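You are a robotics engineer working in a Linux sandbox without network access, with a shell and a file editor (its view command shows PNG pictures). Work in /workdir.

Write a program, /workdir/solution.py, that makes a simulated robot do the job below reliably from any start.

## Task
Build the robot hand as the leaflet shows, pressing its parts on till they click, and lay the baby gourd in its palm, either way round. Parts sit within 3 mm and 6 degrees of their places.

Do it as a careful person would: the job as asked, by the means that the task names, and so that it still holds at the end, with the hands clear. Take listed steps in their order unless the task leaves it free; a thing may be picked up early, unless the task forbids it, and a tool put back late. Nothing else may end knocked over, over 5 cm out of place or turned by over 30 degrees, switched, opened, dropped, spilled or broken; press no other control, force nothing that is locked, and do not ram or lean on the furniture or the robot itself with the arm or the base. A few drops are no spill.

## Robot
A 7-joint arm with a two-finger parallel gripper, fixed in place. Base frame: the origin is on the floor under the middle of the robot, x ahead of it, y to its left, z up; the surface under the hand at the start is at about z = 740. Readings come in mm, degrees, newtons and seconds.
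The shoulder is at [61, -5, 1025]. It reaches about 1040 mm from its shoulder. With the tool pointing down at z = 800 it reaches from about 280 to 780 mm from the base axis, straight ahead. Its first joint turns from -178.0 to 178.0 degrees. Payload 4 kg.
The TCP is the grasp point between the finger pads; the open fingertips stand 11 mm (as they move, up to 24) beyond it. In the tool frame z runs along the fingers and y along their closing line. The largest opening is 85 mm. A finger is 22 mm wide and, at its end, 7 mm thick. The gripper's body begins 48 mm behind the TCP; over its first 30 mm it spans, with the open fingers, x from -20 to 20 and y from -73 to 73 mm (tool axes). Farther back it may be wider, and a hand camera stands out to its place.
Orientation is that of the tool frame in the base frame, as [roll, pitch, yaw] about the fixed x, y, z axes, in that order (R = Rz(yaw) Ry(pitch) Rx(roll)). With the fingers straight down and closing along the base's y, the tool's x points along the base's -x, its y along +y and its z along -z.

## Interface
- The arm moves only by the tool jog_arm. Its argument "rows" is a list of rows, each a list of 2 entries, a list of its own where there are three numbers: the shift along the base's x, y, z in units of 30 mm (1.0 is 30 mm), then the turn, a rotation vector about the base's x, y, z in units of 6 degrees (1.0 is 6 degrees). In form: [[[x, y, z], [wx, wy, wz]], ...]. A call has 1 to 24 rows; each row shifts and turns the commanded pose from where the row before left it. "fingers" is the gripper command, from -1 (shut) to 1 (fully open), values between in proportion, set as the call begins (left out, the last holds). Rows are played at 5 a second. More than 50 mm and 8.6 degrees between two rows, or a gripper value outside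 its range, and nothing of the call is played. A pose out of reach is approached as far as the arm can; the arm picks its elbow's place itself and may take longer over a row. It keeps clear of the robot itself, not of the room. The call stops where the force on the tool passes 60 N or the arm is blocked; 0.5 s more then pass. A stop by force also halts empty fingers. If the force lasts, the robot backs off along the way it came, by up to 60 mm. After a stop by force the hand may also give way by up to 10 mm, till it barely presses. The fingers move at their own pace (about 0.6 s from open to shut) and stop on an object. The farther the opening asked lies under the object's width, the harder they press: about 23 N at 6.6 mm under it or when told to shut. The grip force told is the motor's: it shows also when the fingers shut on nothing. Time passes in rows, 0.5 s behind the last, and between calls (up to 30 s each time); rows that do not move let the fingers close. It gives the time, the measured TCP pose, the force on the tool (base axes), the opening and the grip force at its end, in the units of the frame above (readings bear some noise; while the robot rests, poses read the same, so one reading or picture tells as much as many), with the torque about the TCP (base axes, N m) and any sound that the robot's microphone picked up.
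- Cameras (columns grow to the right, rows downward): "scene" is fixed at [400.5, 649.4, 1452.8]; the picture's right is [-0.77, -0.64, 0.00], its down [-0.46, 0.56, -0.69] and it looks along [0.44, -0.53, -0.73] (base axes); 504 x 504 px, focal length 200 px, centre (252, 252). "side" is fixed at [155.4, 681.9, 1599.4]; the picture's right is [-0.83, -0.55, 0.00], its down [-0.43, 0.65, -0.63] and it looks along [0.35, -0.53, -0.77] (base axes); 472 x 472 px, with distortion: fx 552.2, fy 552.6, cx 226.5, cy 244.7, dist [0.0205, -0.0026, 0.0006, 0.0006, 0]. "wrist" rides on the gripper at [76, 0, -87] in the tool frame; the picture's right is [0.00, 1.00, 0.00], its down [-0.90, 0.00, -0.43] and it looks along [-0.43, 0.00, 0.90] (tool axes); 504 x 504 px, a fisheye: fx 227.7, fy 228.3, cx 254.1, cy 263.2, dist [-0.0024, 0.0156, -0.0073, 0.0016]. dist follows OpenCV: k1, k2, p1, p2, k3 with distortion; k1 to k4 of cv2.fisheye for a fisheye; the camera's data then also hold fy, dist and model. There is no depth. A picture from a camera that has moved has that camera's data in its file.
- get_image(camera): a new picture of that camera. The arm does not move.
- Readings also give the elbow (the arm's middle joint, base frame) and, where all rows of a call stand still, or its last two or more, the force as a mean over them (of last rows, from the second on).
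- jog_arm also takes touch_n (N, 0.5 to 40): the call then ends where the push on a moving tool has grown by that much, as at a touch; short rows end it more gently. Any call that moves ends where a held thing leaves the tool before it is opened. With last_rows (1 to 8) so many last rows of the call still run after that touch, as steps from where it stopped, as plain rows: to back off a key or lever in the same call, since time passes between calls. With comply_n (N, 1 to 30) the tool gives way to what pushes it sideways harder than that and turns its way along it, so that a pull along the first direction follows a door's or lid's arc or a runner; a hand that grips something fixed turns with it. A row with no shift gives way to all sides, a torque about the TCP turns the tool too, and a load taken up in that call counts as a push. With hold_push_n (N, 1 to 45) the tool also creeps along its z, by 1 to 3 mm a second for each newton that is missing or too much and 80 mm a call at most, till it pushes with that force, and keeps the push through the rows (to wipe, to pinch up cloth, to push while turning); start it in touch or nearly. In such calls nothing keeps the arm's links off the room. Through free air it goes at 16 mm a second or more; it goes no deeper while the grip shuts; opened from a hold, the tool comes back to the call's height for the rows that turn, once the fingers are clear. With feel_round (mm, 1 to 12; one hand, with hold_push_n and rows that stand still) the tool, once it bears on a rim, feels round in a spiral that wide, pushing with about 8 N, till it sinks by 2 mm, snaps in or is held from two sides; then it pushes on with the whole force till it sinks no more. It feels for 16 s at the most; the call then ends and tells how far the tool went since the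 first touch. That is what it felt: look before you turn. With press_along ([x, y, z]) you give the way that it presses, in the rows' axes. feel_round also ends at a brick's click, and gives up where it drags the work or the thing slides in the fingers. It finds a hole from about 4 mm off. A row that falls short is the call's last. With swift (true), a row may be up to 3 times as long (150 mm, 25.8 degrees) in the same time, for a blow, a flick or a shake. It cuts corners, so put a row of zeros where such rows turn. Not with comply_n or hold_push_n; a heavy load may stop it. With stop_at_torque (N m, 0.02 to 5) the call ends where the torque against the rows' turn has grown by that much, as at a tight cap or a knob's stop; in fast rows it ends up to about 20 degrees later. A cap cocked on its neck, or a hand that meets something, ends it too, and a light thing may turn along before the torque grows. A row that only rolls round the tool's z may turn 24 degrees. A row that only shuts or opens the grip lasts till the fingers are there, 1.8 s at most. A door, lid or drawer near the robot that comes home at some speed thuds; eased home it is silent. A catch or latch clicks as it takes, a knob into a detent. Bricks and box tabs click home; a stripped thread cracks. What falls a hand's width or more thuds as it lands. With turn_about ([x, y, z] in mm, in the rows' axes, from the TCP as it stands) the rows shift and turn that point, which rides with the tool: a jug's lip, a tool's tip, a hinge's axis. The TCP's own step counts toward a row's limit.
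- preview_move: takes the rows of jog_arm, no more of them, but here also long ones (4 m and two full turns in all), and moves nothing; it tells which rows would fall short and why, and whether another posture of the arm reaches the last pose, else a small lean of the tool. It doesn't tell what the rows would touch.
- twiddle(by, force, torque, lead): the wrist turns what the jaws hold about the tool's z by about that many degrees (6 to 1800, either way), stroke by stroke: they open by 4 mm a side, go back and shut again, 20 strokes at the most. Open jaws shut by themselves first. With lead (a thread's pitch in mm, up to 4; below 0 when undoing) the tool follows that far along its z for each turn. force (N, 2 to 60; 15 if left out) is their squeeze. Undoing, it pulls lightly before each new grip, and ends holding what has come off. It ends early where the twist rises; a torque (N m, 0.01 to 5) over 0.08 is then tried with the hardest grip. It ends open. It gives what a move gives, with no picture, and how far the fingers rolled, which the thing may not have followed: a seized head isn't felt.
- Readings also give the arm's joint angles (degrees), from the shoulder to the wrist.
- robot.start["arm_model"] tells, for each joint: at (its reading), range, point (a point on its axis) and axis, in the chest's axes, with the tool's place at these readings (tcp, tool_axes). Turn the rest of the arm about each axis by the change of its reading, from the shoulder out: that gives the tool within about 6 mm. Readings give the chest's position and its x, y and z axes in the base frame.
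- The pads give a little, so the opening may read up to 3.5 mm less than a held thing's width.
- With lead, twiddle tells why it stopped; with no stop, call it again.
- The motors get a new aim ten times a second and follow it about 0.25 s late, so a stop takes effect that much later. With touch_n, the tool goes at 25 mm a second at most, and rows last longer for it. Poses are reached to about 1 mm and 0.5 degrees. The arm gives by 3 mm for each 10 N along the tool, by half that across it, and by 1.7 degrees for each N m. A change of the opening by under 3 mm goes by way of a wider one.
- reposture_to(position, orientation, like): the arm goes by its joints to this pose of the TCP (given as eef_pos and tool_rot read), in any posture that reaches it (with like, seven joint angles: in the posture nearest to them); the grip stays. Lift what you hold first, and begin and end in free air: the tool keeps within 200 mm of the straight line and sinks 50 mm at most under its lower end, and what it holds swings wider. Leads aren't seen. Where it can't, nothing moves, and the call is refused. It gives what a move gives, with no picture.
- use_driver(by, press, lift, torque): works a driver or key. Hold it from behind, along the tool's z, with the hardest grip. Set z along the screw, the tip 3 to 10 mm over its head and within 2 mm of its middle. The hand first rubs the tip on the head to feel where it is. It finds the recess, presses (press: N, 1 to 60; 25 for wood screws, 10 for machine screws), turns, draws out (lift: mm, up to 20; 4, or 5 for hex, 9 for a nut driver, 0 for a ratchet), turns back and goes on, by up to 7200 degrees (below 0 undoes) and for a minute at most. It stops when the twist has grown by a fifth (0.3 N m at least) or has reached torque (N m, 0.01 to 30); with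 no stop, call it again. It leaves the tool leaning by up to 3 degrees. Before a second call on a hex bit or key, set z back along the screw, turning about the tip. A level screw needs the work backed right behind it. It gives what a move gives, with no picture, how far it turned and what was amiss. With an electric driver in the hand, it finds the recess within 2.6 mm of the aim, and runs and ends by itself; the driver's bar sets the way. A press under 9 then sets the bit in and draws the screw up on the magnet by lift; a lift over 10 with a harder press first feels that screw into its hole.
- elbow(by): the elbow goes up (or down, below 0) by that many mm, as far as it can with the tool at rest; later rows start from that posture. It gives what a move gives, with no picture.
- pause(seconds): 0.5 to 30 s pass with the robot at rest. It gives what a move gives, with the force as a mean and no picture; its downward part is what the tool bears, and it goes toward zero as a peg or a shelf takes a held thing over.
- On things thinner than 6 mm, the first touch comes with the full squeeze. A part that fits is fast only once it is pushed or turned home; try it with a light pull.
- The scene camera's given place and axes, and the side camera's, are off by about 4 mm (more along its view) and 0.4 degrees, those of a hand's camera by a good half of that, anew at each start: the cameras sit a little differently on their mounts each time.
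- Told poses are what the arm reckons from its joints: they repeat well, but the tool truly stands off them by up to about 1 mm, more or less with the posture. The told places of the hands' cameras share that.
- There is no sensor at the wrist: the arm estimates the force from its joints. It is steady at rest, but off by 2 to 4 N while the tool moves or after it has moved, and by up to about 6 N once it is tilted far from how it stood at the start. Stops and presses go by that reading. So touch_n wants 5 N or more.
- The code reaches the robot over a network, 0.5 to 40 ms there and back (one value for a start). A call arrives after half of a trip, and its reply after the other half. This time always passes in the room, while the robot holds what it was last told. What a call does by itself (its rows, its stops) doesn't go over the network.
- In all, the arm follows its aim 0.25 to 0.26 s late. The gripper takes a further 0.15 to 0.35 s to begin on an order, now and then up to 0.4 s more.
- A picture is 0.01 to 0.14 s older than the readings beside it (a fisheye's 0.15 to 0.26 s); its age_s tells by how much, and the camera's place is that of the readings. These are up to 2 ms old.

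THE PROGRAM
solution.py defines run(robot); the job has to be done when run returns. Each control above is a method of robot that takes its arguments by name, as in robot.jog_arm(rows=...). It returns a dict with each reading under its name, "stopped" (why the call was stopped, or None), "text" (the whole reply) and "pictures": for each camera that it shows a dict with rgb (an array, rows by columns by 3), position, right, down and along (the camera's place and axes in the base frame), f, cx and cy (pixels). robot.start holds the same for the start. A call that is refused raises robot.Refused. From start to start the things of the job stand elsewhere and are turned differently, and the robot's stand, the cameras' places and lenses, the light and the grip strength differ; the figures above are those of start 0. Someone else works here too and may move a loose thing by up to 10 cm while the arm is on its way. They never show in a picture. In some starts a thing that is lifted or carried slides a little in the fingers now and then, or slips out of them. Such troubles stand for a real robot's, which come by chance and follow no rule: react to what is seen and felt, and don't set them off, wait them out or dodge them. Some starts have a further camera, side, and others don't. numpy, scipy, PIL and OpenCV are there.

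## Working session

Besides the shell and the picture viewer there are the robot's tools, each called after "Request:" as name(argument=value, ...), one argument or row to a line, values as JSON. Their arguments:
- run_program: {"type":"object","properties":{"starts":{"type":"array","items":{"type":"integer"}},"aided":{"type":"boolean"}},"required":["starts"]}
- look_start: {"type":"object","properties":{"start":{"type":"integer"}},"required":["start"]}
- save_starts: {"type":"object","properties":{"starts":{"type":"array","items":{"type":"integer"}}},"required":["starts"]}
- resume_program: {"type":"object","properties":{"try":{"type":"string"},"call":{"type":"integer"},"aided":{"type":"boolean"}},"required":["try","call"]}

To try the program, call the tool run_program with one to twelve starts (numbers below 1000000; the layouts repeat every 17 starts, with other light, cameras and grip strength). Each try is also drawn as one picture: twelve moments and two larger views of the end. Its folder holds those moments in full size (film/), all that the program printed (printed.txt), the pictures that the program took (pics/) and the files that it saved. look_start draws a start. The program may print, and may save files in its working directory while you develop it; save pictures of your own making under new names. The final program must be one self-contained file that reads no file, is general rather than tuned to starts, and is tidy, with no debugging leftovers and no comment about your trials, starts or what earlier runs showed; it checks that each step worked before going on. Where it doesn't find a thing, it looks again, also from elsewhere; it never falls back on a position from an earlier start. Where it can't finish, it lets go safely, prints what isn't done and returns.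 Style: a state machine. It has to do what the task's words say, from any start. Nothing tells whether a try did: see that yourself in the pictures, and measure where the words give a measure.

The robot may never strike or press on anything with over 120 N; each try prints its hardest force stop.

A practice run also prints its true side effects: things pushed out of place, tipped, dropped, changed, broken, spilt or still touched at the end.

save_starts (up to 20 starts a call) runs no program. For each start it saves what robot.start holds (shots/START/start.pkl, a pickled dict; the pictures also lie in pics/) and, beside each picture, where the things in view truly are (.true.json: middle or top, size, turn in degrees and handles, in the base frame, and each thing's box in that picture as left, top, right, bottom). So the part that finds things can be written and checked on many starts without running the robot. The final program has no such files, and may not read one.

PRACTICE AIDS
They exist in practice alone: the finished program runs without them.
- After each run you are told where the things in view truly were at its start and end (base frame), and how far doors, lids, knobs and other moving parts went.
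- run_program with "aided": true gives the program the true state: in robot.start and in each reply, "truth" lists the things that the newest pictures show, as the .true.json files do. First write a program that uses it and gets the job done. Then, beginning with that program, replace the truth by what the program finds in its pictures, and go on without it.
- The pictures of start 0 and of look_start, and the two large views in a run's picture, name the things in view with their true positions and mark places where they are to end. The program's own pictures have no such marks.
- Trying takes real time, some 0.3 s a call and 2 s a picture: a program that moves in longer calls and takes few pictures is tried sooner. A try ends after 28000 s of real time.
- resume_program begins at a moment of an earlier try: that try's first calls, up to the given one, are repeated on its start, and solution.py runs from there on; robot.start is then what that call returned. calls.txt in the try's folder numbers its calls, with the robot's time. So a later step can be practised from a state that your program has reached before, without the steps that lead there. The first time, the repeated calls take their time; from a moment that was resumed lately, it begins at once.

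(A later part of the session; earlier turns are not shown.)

```bash
cd /workdir && cat src/60_recognise.py src/65_fallen.py
```

```text
# ---------------------------------------------------------------------------
# Telling what lies at a spot, and how
# ---------------------------------------------------------------------------

# How much each colour class in a picture speaks for a surface. Metal that faces sideways mirrors the table.
LIKENESS = {
    #          table  wood black  grey light orange green
    "black":  (-1.0, -1.0, 1.0, 0.5, -0.3, -0.3, -0.3),
    "grey":   (-1.0, -1.0, 0.5, 1.0, 0.4, -0.3, -0.5),
    "pale":   (-1.0, -0.5, -0.3, 0.8, 1.0, -0.5, -0.5),
    "metal":  (-1.0, -0.8, -0.3, 0.3, 1.0, -0.3, -0.3),
    "mirror": (0.0, 0.0, -0.3, 0.3, 0.7, -0.3, 0.0),
    "orange": (-1.0, -1.0, -0.5, -0.5, -0.5, 1.2, -0.5),
    "green":  (-1.0, -1.0, -0.3, -0.3, -0.3, -0.5, 1.0),
    "paper":  (-9.0, -3.0, 1.0, 1.0, 1.0, 1.0, 1.0),
}
SURFACES = list(LIKENESS)


@lru_cache(maxsize=None)
def skin_of(shape, stride):
    """Every so many points of a shape's faces, with their areas and the numbers of their surfaces."""
    surfaces = np.array([SURFACES.index(colour) for colour in shape.skin_colours[::stride]])
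    return np.float32(shape.skin[::stride]), np.float32(shape.skin_areas[::stride] * stride), surfaces


def cast(points, eye, level):
    """Where the sight lines through the points meet a level plane."""
    return eye + (points - eye) * (eye[2] - level) / np.maximum(eye[2] - points[..., 2:], 20)


def unexplained(view, grid, level, room, known):
    """The colour classes on a level plane; blank where known things show, or the floor."""
    telling = grid.footprint(cast(np.insert(room.table.corners, 2, TABLE_Z, axis=1), view.eye, level))
    for thing in known:
        telling &= ~grid.footprint(cast(thing.corners, view.eye, level), 15 if thing.kind is LEAFLET else 1.5)
    return view.classes(grid.points(level)) * telling[..., None]


class Spot:
    """What some views show round a place, besides the known things."""

    def __init__(self, views, centre, half, cell, room, known):
        self.views, self.level, self.grid = views, centre[2], Grid(centre, half, cell)
        likeness = np.float32(list(LIKENESS.values()))
        self.evidence = [(likeness @ unexplained(view, self.grid, self.level, room, known).reshape(-1, 7).T).ravel()
                         for view in views]

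    def scores(self, shape, poses, steps=((0, 0),), stride=1):
        """The area that bears out the shape less that against it, for each pose and shift in cells."""
        skin, areas, surfaces = skin_of(shape, stride)
        poses = np.float32(poses)
        points = skin @ poses[:, :3, :3].transpose(0, 2, 1) + poses[:, None, :3, 3]
        areas = areas @ poses[:, :3, :3].transpose(0, 2, 1)
        mirrors = (surfaces == SURFACES.index("metal")) & (unit(areas)[..., 2] < 0.6)
        layers = np.where(mirrors, SURFACES.index("mirror"), surfaces) * self.grid.size ** 2
        offsets = np.array(steps) @ (1, self.grid.size)
        total = np.zeros((len(poses), len(offsets)))
        for view, evidence in zip(self.views, self.evidence):
            sight = np.float32(view.eye) - points
            facing = np.einsum("pni,pni->pn", sight, areas)
            pose_ids, point_ids = np.nonzero(facing > 0)
            drop = np.maximum(sight[pose_ids, point_ids, 2], 20)
            weights = facing[pose_ids, point_ids] * (view.eye[2] - self.level) ** 2 / drop ** 3
            cells = self.grid.cells(cast(points[pose_ids, point_ids], view.eye, self.level))
            weights *= ((cells >= 0) & (cells < self.grid.size)).all(1)
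            index = layers[pose_ids, point_ids] + cells @ (1, self.grid.size)
            for k, offset in enumerate(offsets):
                total[:, k] += np.bincount(pose_ids, weights * evidence.take(index + offset, mode="clip"), len(poses))
        return total / len(self.views)

    def best_poses(self, shape, poses, count, pitch=3, span=2):
        """The likeliest few of the poses, each shifted to where it fits best, with their scores."""
        steps = pitch * np.array(list(itertools.product(range(-span, span + 1), repeat=2)))
        scores = self.scores(shape, poses, steps, stride=3)
        best = []
        for i in np.argsort(-scores.max(1)):
            if all(np.sum(poses[i][:3, :3] * pose[:3, :3]) < 2.6 for _, pose in best):
                best.append((scores[i].max(), shift(self.grid.cell * steps[scores[i].argmax()], 0) @ poses[i]))
            if len(best) == count:
                break
        return best


def resting_poses(kind, place, room):
    """Ways in which a part may lie at a place: on any of its faces, or leaning on a plank's edge."""
    downhill = room.downhill(place, kind.shape.radius)
    leans = [np.eye(4)]
    if downhill is not None:
        leans += [turn(np.cross(UP, downhill) * rise / kind.shape.radius) for rise in (280, 560)]
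    return [room.lowered(kind.shape, shift(place[:2], 0) @ lean @ yawed(yaw) @ rest @ shift(-kind.shape.centre))
            for lean in leans for rest in kind.rests for yaw in range(0, 180 if kind.reversible else 360, 15)]


def merit(spot, shape, pose):
    borne, whole = edge_support(spot.views, shape, pose)
    return spot.scores(shape, [pose])[0, 0] + 3.0 * (borne - 0.3 * whole)


def levelled(shape, pose):
    """The pose stood upright about the shape's centre."""
    return frame(pose[:3, 1] * (1, 1, 0), UP, apply(pose, shape.centre)) @ shift(-shape.centre)


def fit_resting(views, kind, guess, room):
    """Fits a part from a guess. Gives its pose, and a penalty if it could hardly rest like that."""
    shape = kind.shape
    pose = fit_edges(views, shape, guess, (3, 2, 1.5), FLAT_STEPS)
    pose = fit_edges(views, shape, pose, (1.5, 1.2, 1, 0.8))
    if kind is GOURD:
        return frame(np.cross(UP, pose[:3, 0]), pose[:3, 2], pose[:3, 3]), 0.0
    if tilt_of(pose) < (30 if room.is_even(apply(pose, shape.edge_points)) else 3):
        return fit_edges(views, shape, room.lowered(shape, levelled(shape, pose)), (1.5, 1, 0.8), FLAT_STEPS), 0.0
    hovering = abs(room.lowered(shape, pose)[2, 3] - pose[2, 3])
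    return pose, 20 * max(0, hovering - 2) + 5 * max(0, angle_between(pose[2, :3], guess[2, :3]) - 7)


def recognise(spot, seeds, room):
    """The thing that best explains a spot. The seeds give a place for each kind to be tried."""
    guesses = [(score, kind, pose) for kind, place in seeds.items()
               for score, pose in spot.best_poses(kind.shape, resting_poses(kind, place, room), 8)]
    guesses.sort(key=lambda guess: -guess[0])
    fits = []
    for _, kind, guess in guesses[:20]:
        pose, penalty = fit_resting(spot.views, kind, guess, room)
        fits.append((merit(spot, kind.shape, pose) - penalty, kind, pose))
    fits.sort(key=lambda fit: fit[0])
    thing = Thing(*fits[-1][1:], {kind: value for value, kind, _ in fits})
    thing.certain = not any(value > 0.97 * fits[-1][0] for value, kind, pose in fits
                            if kind is not thing.kind or (gap(pose, thing.pose)[1] > 45 and not kind.reversible))
    recognise.fits = fits; thing.fits = fits
    return thing


def views_of_place(views, place, count=5):
    """The nearest views that show all round a place."""
    rim = place + np.insert(22 * ring(8), 2, 0, axis=1)
    return sorted((view for view in views if view.shows(rim).all()),
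                  key=lambda view: np.linalg.norm(view.eye - place))[:count]


def filled_cells(views, grid, room):
    """The cells of a grid in which nearly all views agree that something unknown stands."""
    filled = np.zeros((grid.size, grid.size), bool)
    for level in TABLE_Z + np.array([8, 16, 25, 34]):
        seen = foreign = 0
        for view in views:
            classes = unexplained(view, grid, level, room, room.things)
            nearness = (300 / np.linalg.norm(grid.points(level) - view.eye, axis=-1)) ** 2
            seen, foreign = seen + classes.sum(-1) * nearness, foreign + classes[..., BLACK:].sum(-1) * nearness
        filled |= foreign > 0.7 * seen + 0.15
    for thing in room.things:
        filled &= ~grid.footprint(thing.corners, 4)
    return filled & (room.table.outside(grid.points(0)) < -6)


def find_parts(views, grid, room):
    """The things that the views show on the table within a grid, besides those that the room knows."""
    filled = filled_cells(views, grid, room)
    found = []
    while (regions := grid.regions(filled, 12)) and len(found) < 40:
        region = regions[0]
        area = len(region) * grid.cell ** 2
        seeds = {kind: densest(region, kind.shape.radius) for kind in KINDS
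                 if kind in FINGER + THUMB or area > 0.6 * kind.shape.radius ** 2}
        centre = np.append(np.mean(list(seeds.values()), 0), TABLE_Z + 20)
        near = views_of_place(views, centre)
        filled &= ~grid.footprint(seeds[FINGER[0]][None], 14)
        if len(near) < 2:
            continue
        half = max(np.linalg.norm(place - centre[:2]) + kind.shape.radius for kind, place in seeds.items()) + 25
        thing = recognise(Spot(near, centre, half, 1.0, room, room.things + found), seeds, room)
        if thing.merits[thing.kind] > 200:
            found.append(thing)
            filled &= ~grid.footprint(thing.corners, 8)
    return found


def presence(view, thing, room):
    """How well one view bears out a loose thing where it is believed to be: about 1 at best, below 0 if not at all."""
    shape = thing.kind.shape
    others = [other for other in (room.stand, room.leaflet, *room.mounted) if other is not thing]
    spot = Spot([view], thing.centre, 1.6 * shape.radius, 1.5, room, others)
    score = spot.scores(shape, [thing.pose])[0, 0]
    spot.evidence = [abs(evidence) for evidence in spot.evidence]
    return (score + 20) / (spot.scores(shape, [thing.pose])[0, 0] + 20)


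def confirm_pose(view, earlier_views, thing, room):
    """A thing's pose refined with one more view, or None if that view shows it to have moved."""
    shape, blockers = thing.kind.shape, [other for other in room.things if other is not thing]
    alone = fit_edges([view], shape, thing.pose, (3, 2, 1.5, 1), FLAT_STEPS, blockers)
    if (presence(view, thing, room) < 0.3 or np.greater(gap(alone, thing.pose), (3.5, 6)).any()
            or edge_share([view], shape, alone, blockers) < 0.5 * edge_share(earlier_views, shape, thing.pose, blockers)):
        return None
    return fit_edges([*earlier_views, view], shape, thing.pose, (1.5, 1, 0.8), FLAT_STEPS, blockers)


def update_room(views, grid, room):
    """Forgets the loose things that the views show to be gone, and adds those that are new."""
    def is_gone(thing):
        near = views_of_place(views, thing.centre, 3)
        return len(near) > 1 and np.mean([presence(view, thing, room) for view in near]) < -0.1

    room.loose = [thing for thing in room.loose if not is_gone(thing)]
    found = find_parts(views, grid, room)
    room.loose += found
    return found


def densest(places, radius):
    """The middle of the thickest cluster, of about that radius, among the places."""
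    some = places[::len(places) // 150 + 1]
    near = np.linalg.norm(some[:, None] - places, axis=2) < radius
    return places[near[near.sum(1).argmax()]].mean(0)


def map_table(views, room):
    """Finds the table, its planks, the leaflet and the stand in views from high up."""
    grid = Grid((450, 0), 1150, 4.0)
    classes = blended_classes(views, grid.points(PLANK_Z - 3))
    tables = grid.regions(classes[..., TABLE] + classes[..., WOOD] > 0.6, 20)
    if not tables:
        return
    room.table = Outline(tables[0])
    inside = room.table.outside(grid.points(0)) < -8
    room.planks = [find_plank(views, places) for places in grid.regions(inside & (classes[..., WOOD] > 0.5), 16)
                   if len(places) > 1000]
    dark = classes[..., BLACK] + classes[..., GREY]
    for places in grid.regions(cv2.blur(classes[..., LIGHT] * inside, (15, 15)) > 0.4, 80)[:1]:
        room.leaflet = find_leaflet(views, places, room)
        inside &= ~grid.footprint(room.leaflet.corners)
    for places in grid.regions(cv2.blur(dark * inside, (25, 25)) > 0.55, 40)[:1]:
        room.place_stand(find_stand(views, places.mean(0), room))


def find_plank(views, places):
    centre, (width, height), angle = cv2.minAreaRect(np.float32(places))
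    pose = shift(centre, PLANK_Z) @ yawed(angle + 90 * (height > width))
    pose = fit_edges(views, PLANK_TOP, pose, (16, 12, 8, 5, 3, 3), FLAT_STEPS)
    return Outline(apply(pose, PLANK_TOP.corners)[:, :2])


def find_leaflet(views, places, room):
    shape, centre = LEAFLET.shape, np.append(places.mean(0), TABLE_Z)
    spot = Spot(views, centre, 600, 4.0, room, [])
    poses = [shift(centre) @ yawed(bearing(centre) + yaw) @ shift(-120, 0, 0) for yaw in range(-60, 61, 3)]
    pose = spot.best_poses(shape, poses, 1, pitch=4, span=9)[0][1]
    pose = spot.best_poses(shape, [pose @ yawed(yaw) for yaw in range(-6, 7)], 1, pitch=1, span=6)[0][1]
    return Thing(LEAFLET, fit_edges(views, shape, pose, (12, 8, 5, 3), FLAT_STEPS))


def find_stand(views, place, room):
    shape = STAND.shape
    spot = Spot(views, np.append(place, TABLE_Z + 30), 200, 2.0, room, [])
    guesses = spot.best_poses(shape, [shift(place, TABLE_Z) @ yawed(yaw) for yaw in range(0, 360, 6)], 4, 2, 7)
    poses = [fit_edges(views, shape, pose, (8, 6, 4, 3, 2), FLAT_STEPS) for _, pose in guesses]
    return max(poses, key=lambda pose: edge_support(views, shape, pose)[0])


def calibrate(views, pose, blockers=()):
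    """The wrist camera's mount and the stand's pose that together fit views of it from all round."""
    mount, drift = CAMERA_MOUNT, np.zeros(9)
    stiffness = np.array([0.1, 0.1, 0.1, 3, 3, 3, 300, 300, 300])
    for reach in (4, 3, 2, 1.5, 1, 0.8, 0.8):
        pivot = pose[:3, 3]
        normal, pull = np.diag(stiffness), -stiffness * drift
        for view in views:
            view.remount(mount)
            match = EdgeMatch(view, STAND.shape, pose, reach, blockers)
            to_base = np.kron(np.eye(2), view.tool[:3, :3])
            rows = np.hstack([match.jacobian(pivot) @ FLAT_STEPS, -match.jacobian(view.eye) @ to_base])
            normal = normal + rows.T * match.weights() @ rows
            pull = pull + rows.T * match.weights() @ match.offsets
        step = np.linalg.solve(normal, pull)
        drift[3:] += step[3:]
        pose, mount = nudged(pose, FLAT_STEPS @ step[:3], pivot), nudged(mount, step[3:], mount[:3, 3])
    return mount, pose


# ---------------------------------------------------------------------------
# Finding a part that has fallen onto the stand, where its colours don't stand out
# ---------------------------------------------------------------------------

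EDGE_WAYS = 6


def without_known_edges(view, things):
    masked = copy.copy(view)
    masked.usable = view.usable.copy()
    for thing in things:
        shape = thing.kind.shape
        seen = shape.visible_edges(apply(inverse(thing.pose), view.eye))
        others = [other for other in things if other is not thing]
        seen = seen[~hidden_by(others, apply(thing.pose, shape.edge_points[seen]) + UP, view.eye)]
        ends = shape.edge_points[seen, None] + shape.edge_spans[seen, None] * [[-0.5], [0.5]]
        cv2.polylines(masked.usable, list(view.project(apply(thing.pose, ends)).round().astype(np.int32)), False, 0, 3)
    return masked


def edge_layers(view):
    """How clear an edge each pixel has, for each of the ways in which an edge may run."""
    right, down = (cv2.Sobel(view.tones, -1, *order, ksize=1) for order in ((1, 0), (0, 1)))
    angles = np.arange(EDGE_WAYS) * np.pi / EDGE_WAYS
    slopes = np.array([np.linalg.norm(down * np.cos(angle) - right * np.sin(angle), axis=2) for angle in angles])
    steepest = slopes.max(0) + 1e-3
    crests = steepest > 0.8 * cv2.dilate(steepest, None)
    return np.float32(clarity_of(steepest, view.tones.mean(2)) * crests * (view.usable > 0) * (slopes / steepest) ** 4)


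def edgy_places(views, layers, shape, room, count=6):
    """The places on and round the stand at which the views show the most edges."""
    ticks = np.mgrid[-108:109:4, -116:117:4, 8:110:4].reshape(3, -1).T
    places = apply(room.stand.pose, ticks)
    space = np.min([places[:, 2] - TABLE_Z] + [thing.kind.shape.outside(apply(inverse(thing.pose), places))
                                               for thing in room.things], 0)
    places = places[abs(space - shape.half_size.min() - 2) < 5]
    votes = seen = 0
    for view, layer in zip(views, layers):
        width = 0.5 * shape.radius * view.focal[0] / np.linalg.norm(room.stand.centre - view.eye)
        shown = view.shows(places) & ~hidden_by(room.things, places, view.eye)
        votes = votes + shown * np.sqrt(lookup(cv2.GaussianBlur(layer.max(0) ** 2, None, width), view.project(places)))
        seen = seen + shown
    return spread_out(places[np.argsort(-votes / (seen + 1))], 0.7 * shape.radius, count)


def poses_on_edges(views, layers, shape, place, room, count=5):
    """The poses near a place, turned any way, whose edges fall best on those of the views."""
    turns = Rotation.random(3000, 0).as_matrix()
    steps = 0.18 * shape.radius * np.mgrid[-1.5:2, -1.5:2, -1:2].reshape(3, -1).T
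    some = slice(None, None, len(shape.edge_points) // 120 + 1)
    scores = np.zeros((len(turns), len(steps)))
    for view, layer in zip(views, layers):
        if hidden_by(room.things, place[None], view.eye)[0]:
            continue
        sights = (view.eye - place) @ turns
        left, right = sights @ shape.edge_left[some].T > 0, sights @ shape.edge_right[some].T > 0
        turn_ids, edge_ids = np.nonzero(np.where(shape.edge_sharp[some], left | right, left ^ right))
        to_pixels = ((view.project(place + np.eye(3)) - view.project(place)).T @ turns)[turn_ids]
        points, spans = (np.einsum("nij,nj->ni", to_pixels, vectors[some][edge_ids])
                         for vectors in (shape.edge_points - shape.centre, shape.edge_spans))
        ways = np.rint(np.arctan2(spans[:, 1], spans[:, 0]) * EDGE_WAYS / np.pi).astype(int) % EDGE_WAYS
        strides, lengths = (1, layer.shape[2]), np.linalg.norm(spans, axis=1)
        index = ways * layer[0].size + np.rint(points).astype(int) @ strides
        for k, offset in enumerate(np.rint(view.project(place + steps)).astype(int) @ strides):
            scores[:, k] += np.bincount(turn_ids, lengths * (layer.take(index + offset, mode="clip") - 0.15), len(turns))
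    poses = []
    for i in np.argsort(-scores.max(1))[:count]:
        poses.append(frame(turns[i, :, 1], turns[i, :, 2], place + steps[scores[i].argmax()]) @ shift(-shape.centre))
    return poses


def find_fallen(views, kind, room):
    """A part of this kind that lies on or against the stand, if the views show one."""
    shape, blockers = kind.shape, [room.stand, *room.mounted]
    masked = [without_known_edges(view, room.things) for view in views]
    layers = [edge_layers(view) for view in masked]
    widened = [ndimage.gaussian_filter(ndimage.maximum_filter(layer, (1, size, size)), (0, size / 3, size / 3))
               for layer in layers for size in [2 * round(shape.radius / 14) + 1]]
    fits = []
    for place in edgy_places(views, layers, shape, room):
        for pose in poses_on_edges(views, widened, shape, place, room):
            pose = fit_edges(masked, shape, pose, np.geomspace(shape.radius / 7, shape.fuzz, 7), blockers=blockers)
            borne, whole = edge_support(masked, shape, pose, blockers)
            if room.clearance(apply(pose, shape.skin)) > -3:
                fits.append((borne / (whole + shape.radius / 2), pose))
    share, pose = max(fits, key=lambda fit: fit[0], default=(0, None))
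    find_fallen.fits = fits
    return Thing(kind, pose, {kind: share}) if share > 0.3 else None
```

```bash
cd /workdir && cat src/70_reach.py src/72_arm.py src/75_plan.py
```

```text
# ---------------------------------------------------------------------------
# What the arm can reach, and ways between tool poses
# ---------------------------------------------------------------------------

SHOULDER = np.array([60.0, 0.0, 1025.0])
UPPER_ARM, FOREARM, WRIST_TO_TCP = 421.0, 314.4, 309.5
SHORTEST_SPAN, LONGEST_SPAN = 248.0, 724.0
FINGERS_DOWN = frame([0, -1, 0], -UP)


def wrist_of(pose):
    return apply(pose, [0, 0, -WRIST_TO_TCP]) - SHOULDER


def wrist_angles(pose):
    """With the elbow up: the wrist's bend downward, its whole bend, and the last joint's angle."""
    wrist = wrist_of(pose)
    span, outward = np.linalg.norm(wrist), unit(wrist * (1, 1, 0))
    corner = np.arccos(np.clip((span ** 2 + FOREARM ** 2 - UPPER_ARM ** 2) / (2 * span * FOREARM), -1, 1))
    pitch = np.arcsin(wrist[2] / span) - corner
    forearm = np.cos(pitch) * outward + np.sin(pitch) * UP
    left = np.array([-outward[1], outward[0], 0])
    hinge = np.cross(forearm, pose[:3, 2])
    downward = np.degrees(np.arctan2(hinge @ left, forearm @ pose[:3, 2]))
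    hinge = hinge * np.sign(downward) + 0.1 * left
    spin = np.degrees(np.arctan2(hinge @ pose[:3, 0], -hinge @ pose[:3, 1]))
    return downward, angle_between(forearm, pose[:3, 2]), spin


def strain(pose):
    """How awkward a tool pose is for the arm: 0 at ease, infinite out of reach."""
    span = np.linalg.norm(wrist_of(pose))
    if not SHORTEST_SPAN < span < LONGEST_SPAN:
        return np.inf
    downward, bend, spin = wrist_angles(pose)
    if downward < -12 or bend > 112 or abs(spin) > 172:
        return np.inf
    return (max(0, span - 690) / 30 + max(0, 25 - bend) / 15 + max(0, bend - 100) / 12
            + max(0, 8 - downward) / 3 + max(0, abs(spin) - 110) / 50)


def drawn_in(pose):
    """The pose, moved toward the shoulder as far as it takes to be within the arm's length."""
    wrist = wrist_of(pose)
    excess = np.hypot(*wrist[:2]) - np.sqrt(max(0, (LONGEST_SPAN - 1) ** 2 - wrist[2] ** 2))
    return shift(-max(0, excess) * unit(wrist[:2]), 0) @ pose


def from_polar(azimuth, radius, height, twist=0.0, lean_x=0.0, lean_y=0.0):
    return (shift(SHOULDER[:2], 0) @ yawed(azimuth) @ shift(radius, 0, height)
            @ turn(lean_x, lean_y, 0) @ yawed(twist) @ FINGERS_DOWN)


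def to_polar(pose, spin):
    """Numbers that can be blended without winding the last joint, now at spin, past its stop."""
    offset = pose[:3, 3] - SHOULDER
    local = yawed(-bearing(offset)) @ pose @ inverse(FINGERS_DOWN)
    quaternion = Rotation.from_matrix(local[:3, :3]).as_quat()
    twist = spin + wrap(2 * np.degrees(np.arctan2(quaternion[2], quaternion[3])) - spin)
    lean = turn_between(yawed(twist), local)
    return np.array([bearing(offset), np.hypot(*offset[:2]), pose[2, 3], twist, *lean[:2]])


def route(start, spin, goal, is_clear):
    """Poses from start to goal that swing round the shoulder, raised till all are clear."""
    a, b = to_polar(start, spin), to_polar(goal, wrist_angles(goal)[2])
    change = b - a
    arc = np.radians(abs(change[0])) * max(a[1], b[1])
    turning = np.hypot(change[0] + change[3], np.hypot(*change[4:]))
    count = 2 + int(max(np.linalg.norm([arc, *change[1:3]]) / 38, turning / 7.5))
    stations = np.linspace(a, b, count)
    progress = np.linspace(0, 1, count)
    inner = np.max([a[1] - 0.6 * arc * progress, b[1] - 0.6 * arc * (1 - progress), np.full(count, 560)], 0)
    stations[:, 1] = np.minimum(stations[:, 1], inner)
    poses, unchecked = np.zeros((count, 4, 4)), np.ones(count, bool)
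    for _ in range(40):
        blocked = np.zeros(count, bool)
        for i in np.flatnonzero(unchecked):
            poses[i] = drawn_in(from_polar(*stations[i]))
            blocked[i] = not is_clear(poses[i])
        if not blocked.any():
            break
        heights = stations[:, 2] + 10 * ndimage.binary_dilation(blocked)
        heights = np.minimum(np.maximum.accumulate(heights), np.maximum.accumulate(heights[::-1])[::-1])
        unchecked, stations[:, 2] = heights > stations[:, 2], heights
    return [*poses, goal]


# ---------------------------------------------------------------------------
# Driving the arm
# ---------------------------------------------------------------------------

ROW_SHIFT, ROW_TURN, ROWS_PER_CALL = 30.0, 6.0, 24
STILL = [[0.0, 0.0, 0.0], [0.0, 0.0, 0.0]]
HIGH_Z = 1130.0
STIFFNESS = np.array([6.0, 6.0, 2.5])


class Setback(Exception):
    """A step did not go as planned."""


class Arm:
    def __init__(self, robot):
        self.robot, self.reading = robot, robot.start
        self.mount = CAMERA_MOUNT
        self.sounds = []

    @property
    def pose(self):
        pose = shift(self.reading["eef_pos"])
        pose[:3, :3] = Rotation.from_euler("xyz", self.reading["tool_rot"], degrees=True).as_matrix()
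        return pose

    @property
    def opening(self):
        return float(np.clip(self.reading["grip_width"], 0, FULL_OPENING))

    @property
    def force(self):
        return np.array(self.reading["ft_force"], float)

    @property
    def spin(self):
        return self.reading["joint angles"][6]

    @property
    def is_twisted(self):
        """Whether the arm has strayed from the posture that the plans count on."""
        joints = self.reading["joint angles"]
        return abs(joints[2]) > 100 or abs(joints[4]) > 120

    def jog(self, rows, opening=None, **options):
        """Plays the rows; tells whether they ran to their end."""
        if opening is not None:
            options["fingers"] = float(np.clip(2 * opening / FULL_OPENING - 1, -1, 1))
        for first in range(0, len(rows), ROWS_PER_CALL):
            self.reading = self.robot.jog_arm(rows=rows[first:first + ROWS_PER_CALL], **options)
            self.sounds += re.findall(r"snap|pop", " ".join(re.findall(r"heard:.*", self.reading["text"])))
            if self.reading["stopped"]:
                return False
        return True

    def follow(self, poses, speed=230.0, rest=0, **options):
        """Goes through the poses on straight lines (mm a second), then rests for so many rows."""
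        rows = []
        for a, b in zip([self.pose, *poses], poses):
            step, rotation = b[:3, 3] - a[:3, 3], turn_between(a, b)
            count = int(np.ceil(max(np.linalg.norm(step) * 5 / speed, np.linalg.norm(rotation) / 8.5) - 1e-4))
            rows += [[(step / count / ROW_SHIFT).tolist(), (rotation / count / ROW_TURN).tolist()]
                     for _ in range(count)]
        return self.jog(rows + [STILL] * rest, **options)

    def settle(self, pose):
        """Creeps up to a nearby pose till the readings agree with it."""
        for _ in range(3):
            error = (pose - self.pose)[:3, 3] * (1, 1, 0.5)
            if np.linalg.norm(error) < 0.7 and gap(self.pose, pose)[1] < 0.8:
                break
            self.follow([pose], rest=2)

    def set_fingers(self, opening):
        self.jog([STILL] * 5, opening)

    def ease_off(self):
        """Gives way to the force on the tool, so that the arm doesn't spring when the fingers open."""
        if np.linalg.norm(self.force) > 5:
            self.follow([shift(self.force / STIFFNESS) @ self.pose], rest=1)

    def rise_to_ready(self):
        """Goes high above the table and takes the elbow-up posture that the plans count on."""
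        pose = self.pose
        self.follow([drawn_in(shift(0, 0, HIGH_Z - pose[2, 3]) @ pose)])
        azimuth = bearing(pose[:3, 3] - SHOULDER)
        ready = from_polar(azimuth, 430, HIGH_Z)
        self.reading = self.robot.reposture_to(
            position=ready[:3, 3].tolist(),
            orientation=Rotation.from_matrix(ready[:3, :3]).as_euler("xyz", degrees=True).tolist(),
            like=[float(azimuth), 18, 0, 72, 0, 90, 0])

    def look(self):
        """A wrist picture; the arm has to be at rest."""
        picture = self.robot.get_image(camera="wrist")["pictures"]["wrist"]
        return View(picture, self.pose, self.opening, self.mount)


# ---------------------------------------------------------------------------
# Choosing how to take a part and where to put it
# ---------------------------------------------------------------------------

STEEPEST_TILT = 56.0
ROCKING_LEAN = 18.0     # let go at this lean, a part settles on its foot
HOVER = 50.0
GOURD_SWERVE = 2.0

# A hold's tool pose is in the part's frame, a grasp's in the base frame. A plan's target is the
# part's pose when it is let go: in the stand's frame if the plan is final, else in the base frame.
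Hold = namedtuple("Hold", "grip tool cost")
Grasp = namedtuple("Grasp", "hold tool opening cost")
Plan = namedtuple("Plan", "grasp target final")


@lru_cache(maxsize=None)
def holds_of(kind):
    holds = []
    for grip in kind.grips:
        across = -UP if abs(grip.axis[2]) < 0.9 else (1, 0, 0)
        for side, pitch, depth in itertools.product((1, -1), range(0, 360, 10), grip.depths):
            tool = (frame(side * np.array(grip.axis), across, grip.point) @ turn(0, pitch, 0)
                    @ shift(0, 0, depth - tip_reach(grip.width)))
            holds.append(Hold(grip, tool, grip.cost + 0.25 * (grip.depths[0] - depth)))
    return holds


def points_down(tool):
    return -tool[2, 2] > np.cos(np.radians(STEEPEST_TILT))


def tool_cost(tool):
    return strain(tool) + (angle_between(tool[:3, 2], -UP) / 35) ** 2 if points_down(tool) else np.inf


def backed_off(tool, distance):
    """The tool moved upward, as steeply as it can go without either finger nearing what is between them."""
    return shift(distance * unit(UP - tool[:3, 1] * tool[2, 1])) @ tool


def room_for_fingers(room, tool, opening, besides):
    """The gripper's least clearance on its way down to a pose; below 0 if it would touch the ground."""
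    points = gripper_points(round(opening))
    if room.height_over_ground(apply(tool, points)) < 1.5:
        return -1.0
    least = 12.0
    for distance in (0, 15, 30, HOVER):
        least = room.clearance(apply(backed_off(tool, distance), points), besides, least)
        if least < 0:
            break
    return least


def grasp_with(room, thing, hold, tool):
    """The best opening with which the fingers get round a thing at this tool pose, if any."""
    shape, width = thing.kind.shape, hold.grip.width
    if (shape.distance(apply(hold.tool, gripper_points(round(width + 4))), 2) < 0.8
            or room.height_over_ground(apply(tool, gripper_points(round(width)))) < 1.5):
        return None
    options = []
    for opening in {min(width + extra, FULL_OPENING) for extra in (8, 14, 22, 30)}:
        own = shape.distance(apply(inverse(thing.pose) @ tool, gripper_points(round(opening))), 6)
        if own > 0.8:
            sideways = (opening - width) / 2 if gap(tool, thing.pose @ hold.tool)[1] < 1 else own
            options.append((min(sideways, 7, room_for_fingers(room, tool, opening, thing)), -opening))
    slack, opening = max(options, default=(0, 0))
    return Grasp(hold, tool, -opening, hold.cost + tool_cost(tool) + 0.4 * (7 - slack)) if slack > 1.5 else None


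def grasps_of(thing):
    """Tool poses that would take a thing, cheapest first. Askew ones turn it as the fingers shut."""
    options = []
    for hold in holds_of(thing.kind):
        square = thing.pose @ hold.tool
        if square[2, 2] > -0.3:
            continue
        skews = [angle * UP for angle in (0, -14, 14, -28, 28)] + [angle * square[:3, 0] for angle in (-14, 14)]
        for skew in skews:
            tool = nudged(square, np.hstack([0, 0, 0, skew]), apply(thing.pose, hold.grip.point))
            cost = hold.cost + tool_cost(tool) + np.linalg.norm(skew) / 5
            if cost < np.inf:
                options.append((cost, hold, tool))
    return sorted(options, key=lambda option: option[0])


def mountings(room, kind, seat):
    """The holds in which a part can be brought to its seat, each with its cost and the part's pose there."""
    yaws = (0, 180) if kind.reversible or kind is GOURD else (0,)
    rolls = (0, -5, 5, -10, 10, -30, 30) if kind is GOURD else (0,)
    bed = next((thing for thing in room.mounted if thing.kind is PAD), None)
    options = []
    for yaw, roll, hold in itertools.product(yaws, rolls, holds_of(kind)):
        pitch = angle_between(hold.tool[:3, 2], -UP)
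        if hold.grip.cost or hold.cost > 1 or pitch > 22:
            continue
        target = seat @ yawed(yaw) @ kind.rests[0] @ turn(roll, 0, 0)
        tool = target @ hold.tool
        slack = room.clearance(apply(tool, gripper_points(round(hold.grip.width + 6))), bed, 6)
        if slack > 2 and tool_cost(tool) < np.inf:
            options.append((hold.cost + tool_cost(tool) + abs(roll) / 8 - 0.6 * slack, hold, target, pitch))
    least_pitch = min((option[3] for option in options), default=0)
    return [option[:3] for option in options if option[3] < least_pitch + 6]


def free_spots(room, thing, count=5):
    """Open, even places within easy reach."""
    spots = Grid(SHOULDER, 640, 20.0).points(TABLE_Z).reshape(-1, 3)
    radius = np.linalg.norm((spots - SHOULDER)[:, :2], axis=1)
    size = thing.kind.shape.radius
    usable = (abs(radius - 500) < 140) & (room.table.outside(spots) < -size - 40)
    for plank in room.planks:
        usable &= (plank.outside(spots) > size + 15) | (plank.outside(spots) < -min(size + 55, 95))
    spots, radius = spots[usable], radius[usable]
    space = np.min([Outline(other.corners[:, :2]).outside(spots) for other in room.things if other is not thing], 0)
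    detour = sum(np.linalg.norm(spots - end.centre, axis=1) for end in (thing, room.stand))
    cost = detour / 400 + abs(radius - 520) / 100 + np.maximum(0, size + 70 - space) / 12
    return spread_out(spots[np.argsort(cost)], 70, count)


def berths(room, thing, rest, onward_holds):
    """Poses in which a thing could be set down and taken up again in one of the holds, with their costs."""
    shape, found = thing.kind.shape, []
    for rank, spot in enumerate(free_spots(room, thing)):
        for yaw in range(0, 360, 20):
            pose = room.lowered(shape, shift(spot) @ yawed(yaw) @ rest @ shift(-shape.centre))
            onward = min((tool_cost(pose @ hold.tool) for hold in onward_holds), default=0)
            if onward < np.inf and room.clearance(apply(pose, shape.skin), thing) > 15:
                found.append((onward + 0.4 * rank, pose))
    return found


def best_berth(room, thing, hold, options):
    ranked = [(cost + tool_cost(pose @ hold.tool), pose) for cost, pose in options]
    for cost, pose in sorted(ranked, key=lambda option: option[0])[:12]:
        if cost < np.inf and all(room_for_fingers(room, pose @ hold.tool, opening, thing) > 8
                                 for opening in (hold.grip.width, release_opening(hold))):
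            return cost, pose
    return np.inf, None


def release_opening(hold):
    return min(hold.grip.width + 20, FULL_OPENING)


def is_among(tool, tools):
    return any(np.less(gap(tool, other), (12, 25)).all() for other in tools)


def plan_mounting(room, thing, options, avoid=()):
    """A way to take a thing straight to its seat."""
    plans = []
    for cost, hold, target in options:
        tool = thing.pose @ hold.tool
        if tool_cost(tool) < 4 and not is_among(tool, avoid) and (grasp := grasp_with(room, thing, hold, tool)):
            plans.append((cost + grasp.cost, Plan(grasp, inverse(room.stand.pose) @ target, True)))
    return min(plans, key=lambda plan: plan[0])[1] if plans else None


def turning_holds(kind, before, after):
    """The holds that keep the gripper off the table with the part lying on it in either way."""
    def clears(pose, hold):
        tool = pose @ hold.tool
        ground = apply(pose, kind.shape.corners)[:, 2].min()
        return points_down(tool) and apply(tool, gripper_points(round(hold.grip.width)))[:, 2].min() > ground + 2

    return [hold for hold in holds_of(kind) if clears(before, hold) and clears(after, hold)]


def plan_fetching(room, thing, onward_holds, avoid=()):
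    """A way to stand a thing upright in the open, or else to lay it there so that it can be stood up next."""
    options = [option for option in grasps_of(thing) if not is_among(option[2], avoid)]
    as_it_lies = max(thing.kind.rests, key=lambda rest: rest[2, :3] @ thing.pose[2, :3])
    upright = thing.kind.rests[0]
    aims = [(upright, onward_holds), (upright, ())]
    if as_it_lies is not upright:
        rocking = turn(ROCKING_LEAN * unit(turn_between(upright, as_it_lies)))
        aims += [(rocking, ()), (as_it_lies, turning_holds(thing.kind, as_it_lies, rocking))]
    for rest, holds in aims:
        places = berths(room, thing, rest, holds)
        best_cost, best = np.inf, None
        for cost, hold, tool in options:
            if cost > best_cost - 1:
                break
            if points_down(rest @ hold.tool) and (grasp := grasp_with(room, thing, hold, tool)):
                berth_cost, berth = best_berth(room, thing, hold, places)
                total = berth_cost + max(cost, grasp.cost)
                if total < best_cost:
                    best_cost, best = total, Plan(grasp, berth, False)
        if best:
            return best
    return None


def plan_putting_back(room, thing, grasp, held):
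    """A way to set down a thing that is in the fingers: upright if that can be, else as it hangs in them."""
    hold = Hold(grasp.hold.grip, inverse(held), 0)
    for rest in (thing.kind.rests[0], FINGERS_DOWN @ held):
        _, berth = best_berth(room, thing, hold, berths(room, thing, shift(-rest[:3, 3]) @ rest, ()))
        if berth is not None:
            return Plan(grasp._replace(hold=hold), berth, False)
    return None


def pushing_pose(thing):
    """The tool pose at which the shut fingertips touch the top of an upright thing."""
    top = shift(thing.kind.shape.top + tip_reach(0) * UP)
    return min((thing.pose @ top @ yawed(yaw) @ FINGERS_DOWN for yaw in (0, 180)), key=tool_cost)
```

```bash
cd /workdir && cat src/80_job.py
```

```text
# ---------------------------------------------------------------------------
# The job, as a state machine: each state is a method that returns the next one
# ---------------------------------------------------------------------------

TRAVEL_Z = TABLE_Z + 65.0
PRESS_OFFSETS = [(0, 0), (0, 2.5), (0, -2.5), (2.5, 0), (-2.5, 0)]


class Hopeless(Exception):
    """The job can't be finished."""


class Builder:
    def __init__(self, robot):
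        self.arm, self.room = Arm(robot), Room()
        self.tries = Counter()          # how often each activity has been tried for each step
        self.sample_view = None         # shows what the open gripper hides
        self.views = []                 # the views from which the last thing was measured
        self.part = None                # the thing being fetched
        self.plan = None
        self.held = None                # the part's pose in the tool frame
        self.failed_grasps = []
        self.making_room = False        # the part is fetched only because it is in the way
        self.may_have_fallen = False    # a part went missing, and the stand hasn't been searched since

    def run(self):
        state = self.overview
        while state:
            try:
                state = state()
            except (Setback, self.arm.robot.Refused) as trouble:
                print(f"Setback: {trouble}")
                state = self.recover
            except Hopeless as reason:
                print(f"Stopped: {reason}. Not done: {', '.join(step.kind.name for step in self.steps)}.")
                state = self.give_up

    # -- helpers --------------------------------------------------------------

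    @property
    def steps(self):
        """What is still to be mounted, next first."""
        return [step for step in STEPS if not any(thing.step is step for thing in self.room.mounted)]

    @property
    def wanted(self):
        return self.steps[0].kind

    @property
    def seat(self):
        return self.room.stand.pose @ self.steps[0].seat

    @property
    def target(self):
        """Where the held part is to be let go; a seat goes along with the stand."""
        return self.room.stand.pose @ self.plan.target if self.plan.final else self.plan.target

    @property
    def has_popped(self):
        """Whether, by the sounds, a mounted part has come out of its catch."""
        sounds = self.arm.sounds
        return sounds.count("snap") - sounds.count("pop") < sum(thing.kind.clicks for thing in self.room.mounted)

    def count(self, activity, limit):
        """Counts a try at an activity, and tells how many went before it."""
        key = activity, len(self.steps)
        self.tries[key] += 1
        if self.tries[key] > limit:
            raise Hopeless(f"{activity} took too many tries")
        return self.tries[key] - 1

    def surplus(self, kind):
        return sum(thing.kind is kind for thing in self.room.loose) - sum(step.kind is kind for step in self.steps)

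    def may_be_wanted(self, thing):
        """Whether a thing may have been mistaken for its kind, of which there are too many."""
        return self.surplus(thing.kind) > 0 and not (thing.inspected and thing.upright)

    def is_clear(self, pose, opening):
        points = gripper_points(round(opening))
        if self.held is not None:
            points = np.vstack([points, apply(self.held, self.part.kind.shape.skin)])
        points = apply(pose, points)
        return points[:, 2].min() > TRAVEL_Z and self.room.clearance(points) > 20

    def travel(self, goal, opening=FULL_OPENING):
        """Goes to a pose through free air and comes to rest; empty fingers take the opening on the way."""
        arm, empty = self.arm, self.held is None
        widest = max(arm.opening, opening * empty)
        path = route(arm.pose, arm.spin, goal, lambda pose: self.is_clear(pose, widest))
        if not arm.follow(path, rest=2, opening=opening if empty else None):
            raise Setback(arm.reading["stopped"])
        if np.greater(gap(arm.pose, goal), (6, 4)).any():
            raise Setback("the arm fell short of its goal")

    def look_from(self, pose):
        raised = (drawn_in(shift(rise * UP) @ pose) for rise in range(0, 400, 20))
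        return self.look_from_first(raised)

    def look_from_first(self, poses):
        for pose in poses:
            if self.is_clear(pose, FULL_OPENING):
                self.travel(pose)
                return self.arm.look()
        raise Setback("there is no room to look from")

    def look_at(self, target, offset, radius):
        """A wrist view of all within a radius of the target, from as near to target + offset as can be."""
        eye, camera, options = target + offset, self.arm.mount[:3, 3], []
        rim = target + np.insert(radius * ring(8), 2, 0, axis=1)
        for twist, lean, rise in itertools.product(range(-150, 151, 30), (0, 20, 40), (0, 30, 70, 140, 240)):
            pose = from_polar(bearing(eye - SHOULDER), 0, 0, twist, 0, -lean)
            pose = drawn_in(shift(eye + rise * UP - apply(pose, camera)) @ pose)
            hidden = 1 - self.sample_view.shows(apply(self.sample_view.tool @ inverse(pose), rim)).mean()
            miss = np.linalg.norm(apply(pose, camera) - eye)
            cost = strain(pose) + 12 * hidden + miss / 20 + lean / 30 + abs(twist - self.arm.spin) / 60
            if cost < np.inf:
                options.append((cost, pose))
        return self.look_from_first(pose for _, pose in sorted(options, key=lambda option: option[0]))

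    def look_round(self, target, radius, phase=0.0, count=3):
        """Views of a target from all round it."""
        angles = bearing(target - SHOULDER) + phase + (np.arange(count) + 0.5) * 360 / count
        offsets = np.array([apply(yawed(angle), (75 + radius / 2, 0, 145 + radius / 2)) for angle in angles])
        nearest = np.linalg.norm(target + offsets - (self.arm.pose @ self.arm.mount)[:3, 3], axis=1).argmin()
        return [self.look_at(target, offset, radius) for offset in np.roll(offsets, -nearest, 0)]

    def check_grip(self):
        if self.arm.opening < 6:
            raise Setback(f"the {self.part.kind.name} slipped out")

    def carry(self, height):
        """Brings the part so high over its target and looks how it now sits in the fingers."""
        arm = self.arm
        self.travel(drawn_in(shift(height * UP) @ self.target @ inverse(self.held)))
        self.check_grip()
        view = arm.look()
        self.held = inverse(arm.pose) @ fit_held(view, self.part.kind.shape, arm.pose @ self.held)
        self.part.pose = arm.pose @ self.held
        return view

    def let_go(self, opening, rise=HOVER):
        arm = self.arm
        arm.ease_off()
        arm.set_fingers(opening)
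        self.held = None
        arm.follow([drawn_in(backed_off(arm.pose, distance)) for distance in (0.6 * rise, rise)], speed=70, rest=2)

    # -- states: finding things -----------------------------------------------

    def overview(self):
        """Finds the table and the large things on it from high up."""
        attempt = self.count("finding the stand and the leaflet", 4)
        self.arm.rise_to_ready()
        azimuths = np.linspace(-60, 60, 4 + attempt) * (1 if self.arm.pose[1, 3] < 0 else -1)
        self.views = [self.look_from(from_polar(azimuth, 470 + 30 * attempt, HIGH_Z, 0, 0, -15))
                      for azimuth in azimuths]
        self.sample_view = self.sample_view or self.views[-1]
        map_table(self.views, self.room)
        return self.calibrate if self.room.stand and self.room.leaflet else self.overview

    def calibrate(self):
        """Measures the stand's pose, and with it how the wrist camera sits on its mount."""
        room, offset = self.room, self.room.stand.centre - SHOULDER
        views = [self.look_from(from_polar(bearing(offset), np.hypot(*offset[:2]), z, twist) @ shift(-55, 0, 0))
                 for twist, z in ((135, 930), (45, 860), (-45, 930), (-135, 860))]
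        mount, pose = calibrate(views, room.stand.pose, room.mounted)
        if edge_share(views, STAND.shape, pose, room.mounted) < 0.42:
            return self.overview
        self.arm.mount = mount
        for view in self.views:
            view.remount(mount)
        map_table(self.views, room)
        room.place_stand(pose)
        return self.survey if self.held is None else self.present

    def survey(self):
        """Looks over the whole table, from other places each time, and lists the loose parts anew."""
        attempt = self.count(f"looking for the {self.wanted.name}", 3)
        views = []
        for radius, lean in ((330, 0), (500, 0), (660, 10)):
            pitch = np.degrees(220 / (radius + 76))
            poses = [from_polar(azimuth, radius - 25 * attempt, 900 + 25 * attempt, 0, 0, -lean * (1 + attempt))
                     for azimuth in np.arange(-115 + 0.4 * pitch * attempt, 115, pitch)]
            poses = [pose for pose in poses if self.room.table.outside((pose @ self.arm.mount)[:3, 3]) < 50]
            if self.arm.pose[1, 3] > 0:
                poses.reverse()
            views += [self.look_from(pose) for pose in poses]
        self.room.planks = [find_plank(views, plank.corners) for plank in self.room.planks]
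        self.room.loose = []
        update_room(views, Grid(SHOULDER + (300, 0, 0), 950, 4.0), self.room)
        self.may_have_fallen = attempt > 0
        return self.choose

    def choose(self):
        """Picks the part for the next step of the leaflet."""
        self.making_room = False
        if self.has_popped or not self.steps:
            return self.review
        if self.may_have_fallen and self.surplus(self.wanted) < 0:
            return self.search_stand
        loose = self.room.loose
        candidates = [thing for thing in loose if thing.kind is self.wanted] or list(filter(self.may_be_wanted, loose))
        if not candidates:
            return self.survey
        self.part = min(candidates, key=lambda thing: (thing.merits[thing.kind] - thing.merits.get(self.wanted, 0),
                                                       not thing.upright,
                                                       np.linalg.norm(thing.centre - self.seat[:3, 3])))
        return self.inspect

    def inspect(self):
        """Looks closely at the chosen part and at what lies round it."""
        attempt = self.count(f"inspecting the {self.wanted.name}", 24)
        room, place = self.room, self.part.centre
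        self.views = self.look_round(place, self.part.kind.shape.radius, 40 * attempt)
        room.loose = [thing for thing in room.loose if thing is not self.part]
        found = update_room(self.views, Grid(place, 190, 4.0), room)
        self.part = min(found, key=lambda thing: np.linalg.norm(thing.centre - place), default=None)
        if (self.part is None or np.linalg.norm(self.part.centre - place) > 30
                or min(presence(view, self.part, room) for view in self.views) < -0.1):
            self.may_have_fallen |= room.is_by_stand(place)
            return self.choose
        self.part.inspected = True
        is_needed = self.part.kind is self.wanted or self.making_room or self.may_be_wanted(self.part)
        return self.make_plan if is_needed else self.choose

    def search_stand(self):
        """Looks for the wanted part on the stand and close by it."""
        attempt = self.count(f"searching the stand for the {self.wanted.name}", 8)
        room, self.may_have_fallen = self.room, False
        self.views = self.look_round(room.stand.centre, 80, 25 * attempt, 6)
        self.part = find_fallen(self.views, self.wanted, room)
        if self.part:
            self.views += self.look_round(self.part.centre, self.wanted.shape.radius, 40 * attempt)
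            self.part = find_fallen(self.views, self.wanted, room)
        if self.part is None:
            update_room(self.views, Grid(room.stand.centre, 260, 4.0), room)
            return self.choose
        room.loose.append(self.part)
        return self.make_plan

    # -- states: moving a part ------------------------------------------------

    def make_plan(self):
        """Plans to mount the part if it can be taken for that as it lies, else to fetch it into the open."""
        room, part, self.plan = self.room, self.part, None
        options = mountings(room, part.kind, self.seat) if part.kind is self.wanted else []
        if part.upright and (part.certain or self.count(f"making sure of the {part.kind.name}", 24)):
            self.plan = plan_mounting(room, part, options, self.failed_grasps)
        self.plan = self.plan or plan_fetching(room, part, [hold for _, hold, _ in options], self.failed_grasps)
        return self.pick if self.plan else self.make_room

    def make_room(self):
        """Turns to a neighbour of a part that the fingers can't get at."""
        attempt = self.count(f"getting at the {self.wanted.name}", 5)
        others = sorted((thing for thing in self.room.loose if thing is not self.part),
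                        key=lambda thing: np.linalg.norm(thing.centre - self.part.centre) - thing.kind.shape.radius)
        near = [thing for thing in others if np.linalg.norm(thing.centre - self.part.centre) < 130]
        self.failed_grasps = []
        if near:
            self.part, self.making_room = near[attempt % len(near)], True
        return self.inspect

    def pick(self):
        """Takes the part, after a last look that it is still there."""
        arm, room, part, grasp = self.arm, self.room, self.part, self.plan.grasp
        self.travel(drawn_in(backed_off(grasp.tool, HOVER)), grasp.opening)
        pose = confirm_pose(arm.look(), self.views, part, room)
        if pose is None:
            return self.inspect
        tool, part.pose = pose @ inverse(part.pose) @ grasp.tool, pose
        if not arm.follow([drawn_in(backed_off(tool, 35)), tool], speed=25, rest=1, touch_n=9):
            self.failed_grasps.append(grasp.tool)
            raise Setback(f"the fingers met something on their way to the {part.kind.name}")
        arm.settle(tool)
        arm.set_fingers(0)
        if abs(arm.opening - grasp.hold.grip.width) > (5 if self.plan.final else 10):
            self.failed_grasps.append(grasp.tool)
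            self.let_go(grasp.opening)
            return self.inspect
        miss = inverse(arm.pose) @ tool
        self.held = (shift(miss[:3, 3] * (1, 0, 1)) @ turn(turn_between(np.eye(4), miss) * (0, 1, 0))
                     @ inverse(grasp.hold.tool))
        room.loose.remove(part)
        arm.follow([drawn_in(shift(max(35, part.kind.entry) * UP) @ arm.pose)], speed=80)
        self.check_grip()
        return self.present if self.plan.final else self.set_down

    def put_back(self):
        """Chooses where to set down the held part, so as to take it anew."""
        self.count(f"getting a good grip on the {self.part.kind.name}", 6)
        plan = plan_putting_back(self.room, self.part, self.plan.grasp, self.held)
        if plan is None:
            raise Hopeless(f"there is no room to put down the {self.part.kind.name}")
        self.plan = plan
        return self.set_down

    def set_down(self):
        """Lowers the held part onto the table, to be taken anew from there."""
        arm, part = self.arm, self.part
        self.carry(30)
        drop = part.pose[2, 3] - self.room.lowered(part.kind.shape, part.pose)[2, 3]
        arm.follow([shift(-drop * UP) @ arm.pose], speed=15, touch_n=8)
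        part.pose, self.making_room = arm.pose @ self.held, False
        self.room.loose.append(part)
        self.let_go(release_opening(self.plan.grasp.hold))
        return self.inspect

    def present(self):
        """Carries the part over its seat, and looks at the grip and whether the stand is where it was."""
        room, kind = self.room, self.part.kind
        view = self.carry(kind.entry + 18)
        if not is_in_place([view], room.stand, [*room.mounted, self.part], 0.35):
            if self.count("checking the stand's place", 20) < 2:
                return self.overview
        slip = self.plan.grasp.hold.tool @ self.held
        has_slid = np.greater(gap(slip, np.eye(4)), (12, 15) if kind is GOURD else (6, 5)).any()
        is_turned = kind is FINGER[1] and is_back_to_front(view, kind.shape, self.part.pose)
        if has_slid or is_turned:
            if self.count("checking the grip", 20) < 2:
                return self.put_back
            self.held = inverse(self.plan.grasp.hold.tool)
        return self.lay if kind is GOURD else self.press

    def press(self):
        """Presses the part on till it clicks; the pad has no catch and only has to go down all the way."""
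        arm, kind = self.arm, self.part.kind
        attempt = self.count(f"pressing on the {kind.name}", 3 * len(PRESS_OFFSETS)) % len(PRESS_OFFSETS)
        tool = self.target @ shift(PRESS_OFFSETS[attempt], 0) @ inverse(self.held)
        above, known_sounds = shift(kind.entry * UP) @ tool, len(arm.sounds)
        if arm.follow([above], speed=25, rest=1, touch_n=9):
            arm.settle(above)
        self.check_grip()
        arm.jog([STILL] * 3, hold_push_n=14, feel_round=1.5, press_along=[0, 0, -1])
        is_down = abs(arm.pose[2, 3] - tool[2, 3]) < 4
        if arm.sounds[known_sounds:][-1:] == ["snap"] or (is_down and not kind.clicks):
            self.let_go(self.plan.grasp.hold.grip.width + 12, 60)
            return self.verify
        arm.ease_off()
        arm.follow([shift((above[2, 3] + 18 - arm.pose[2, 3]) * UP) @ arm.pose], speed=40)
        self.check_grip()
        return self.put_back if attempt == len(PRESS_OFFSETS) - 1 else self.present

    def lay(self):
        """Lowers the gourd between the fingertips and the thumb, into the pad's hollow."""
        arm, tool = self.arm, self.target @ inverse(self.held)
        swerve = -GOURD_SWERVE * self.room.stand.pose[:3, 1]
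        arm.settle(shift(swerve + GOURD.entry * UP) @ tool)
        arm.follow([shift(swerve + 15 * UP) @ tool, shift(-3 * UP) @ tool], speed=15, touch_n=6)
        self.check_grip()
        if arm.pose[2, 3] > tool[2, 3] + 10:
            arm.follow([shift(swerve + GOURD.entry * UP) @ tool], speed=40)
            return self.put_back
        self.let_go(arm.opening + 7, 80)
        return self.verify

    def verify(self):
        """Looks whether the part is on its seat; where one view leaves a doubt, from all round."""
        room, thing = self.room, Thing(self.part.kind, self.target, step=self.steps[0])
        if (is_in_place([self.arm.look()], thing, room.mounted)
                or is_in_place(self.look_round(thing.centre, thing.kind.shape.radius), thing, room.mounted)):
            room.mounted.append(thing)
            self.failed_grasps = []
        else:
            self.may_have_fallen = True
        return self.choose

    # -- states: trouble, and the end -----------------------------------------

    def recover(self):
        """Gets clear, and goes on with the part if it is still held, else looks where it went."""
        self.count("recovering from setbacks", 15)
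        arm, pose = self.arm, self.arm.pose
        arm.follow([drawn_in(backed_off(pose, 40))], speed=60, rest=3)
        if arm.is_twisted:
            arm.rise_to_ready()
        if self.held is None:
            return self.choose if self.room.loose or self.room.mounted else self.overview
        if arm.opening > 6:
            return self.put_back
        self.part.pose, self.held = self.room.lowered(self.part.kind.shape, pose @ self.held), None
        return self.search_stand if self.room.is_by_stand(self.part.centre) else self.inspect

    def review(self):
        """Looks at the top of each pile, and at what is under it if that top isn't in its place."""
        attempt = self.count("checking the hand", 5)
        room = self.room
        views = self.look_round(room.stand.centre + 70 * UP, 70, 35 * attempt, 4)
        sound_piles = set()
        for thing in room.mounted[::-1]:
            others = [other for other in room.mounted if other is not thing]
            if thing.step.pile in sound_piles or is_in_place(views, thing, others, 0.35):
                sound_piles.add(thing.step.pile)
            else:
                room.mounted, self.may_have_fallen = others, True
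        return self.firm_up if self.has_popped else self.choose if self.steps else self.finish

    def firm_up(self):
        """Presses on each pile in turn, with shut fingers, till what has popped clicks home again."""
        arm, room = self.arm, self.room
        tops = {thing.step.pile: thing for thing in room.mounted if thing.kind is not GOURD}
        for top in list(tops.values())[::-1]:
            tool = pushing_pose(top)
            if self.has_popped and room_for_fingers(room, tool, 0, top) > 3:
                self.travel(shift(12 * UP) @ tool, 0)
                arm.follow([shift(-12 * UP) @ tool], speed=8, touch_n=10)
                arm.follow([shift(30 * UP) @ tool], speed=60)
        if self.has_popped:
            print("A pop was heard, but no part clicked when pressed again.")
            arm.sounds = ["snap" for thing in room.mounted if thing.kind.clicks]
        return self.choose

    def finish(self):
        print("The hand is built and holds the gourd.")

    def give_up(self):
        """Sets down what is held, if it can, and takes the gripper clear."""
        arm = self.arm
        with contextlib.suppress(Setback, arm.robot.Refused):
            if self.held is not None and (plan := plan_putting_back(self.room, self.part, self.plan.grasp, self.held)):
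                self.plan = plan
                self.set_down()
        if self.held is not None:
            arm.follow([shift((TABLE_Z - arm.pose[2, 3]) * UP) @ arm.pose], speed=25, touch_n=8)
            self.let_go(arm.opening + 8)
        arm.follow([drawn_in(shift(60 * UP) @ arm.pose)], speed=70)


def run(robot):
    Builder(robot).run()
```

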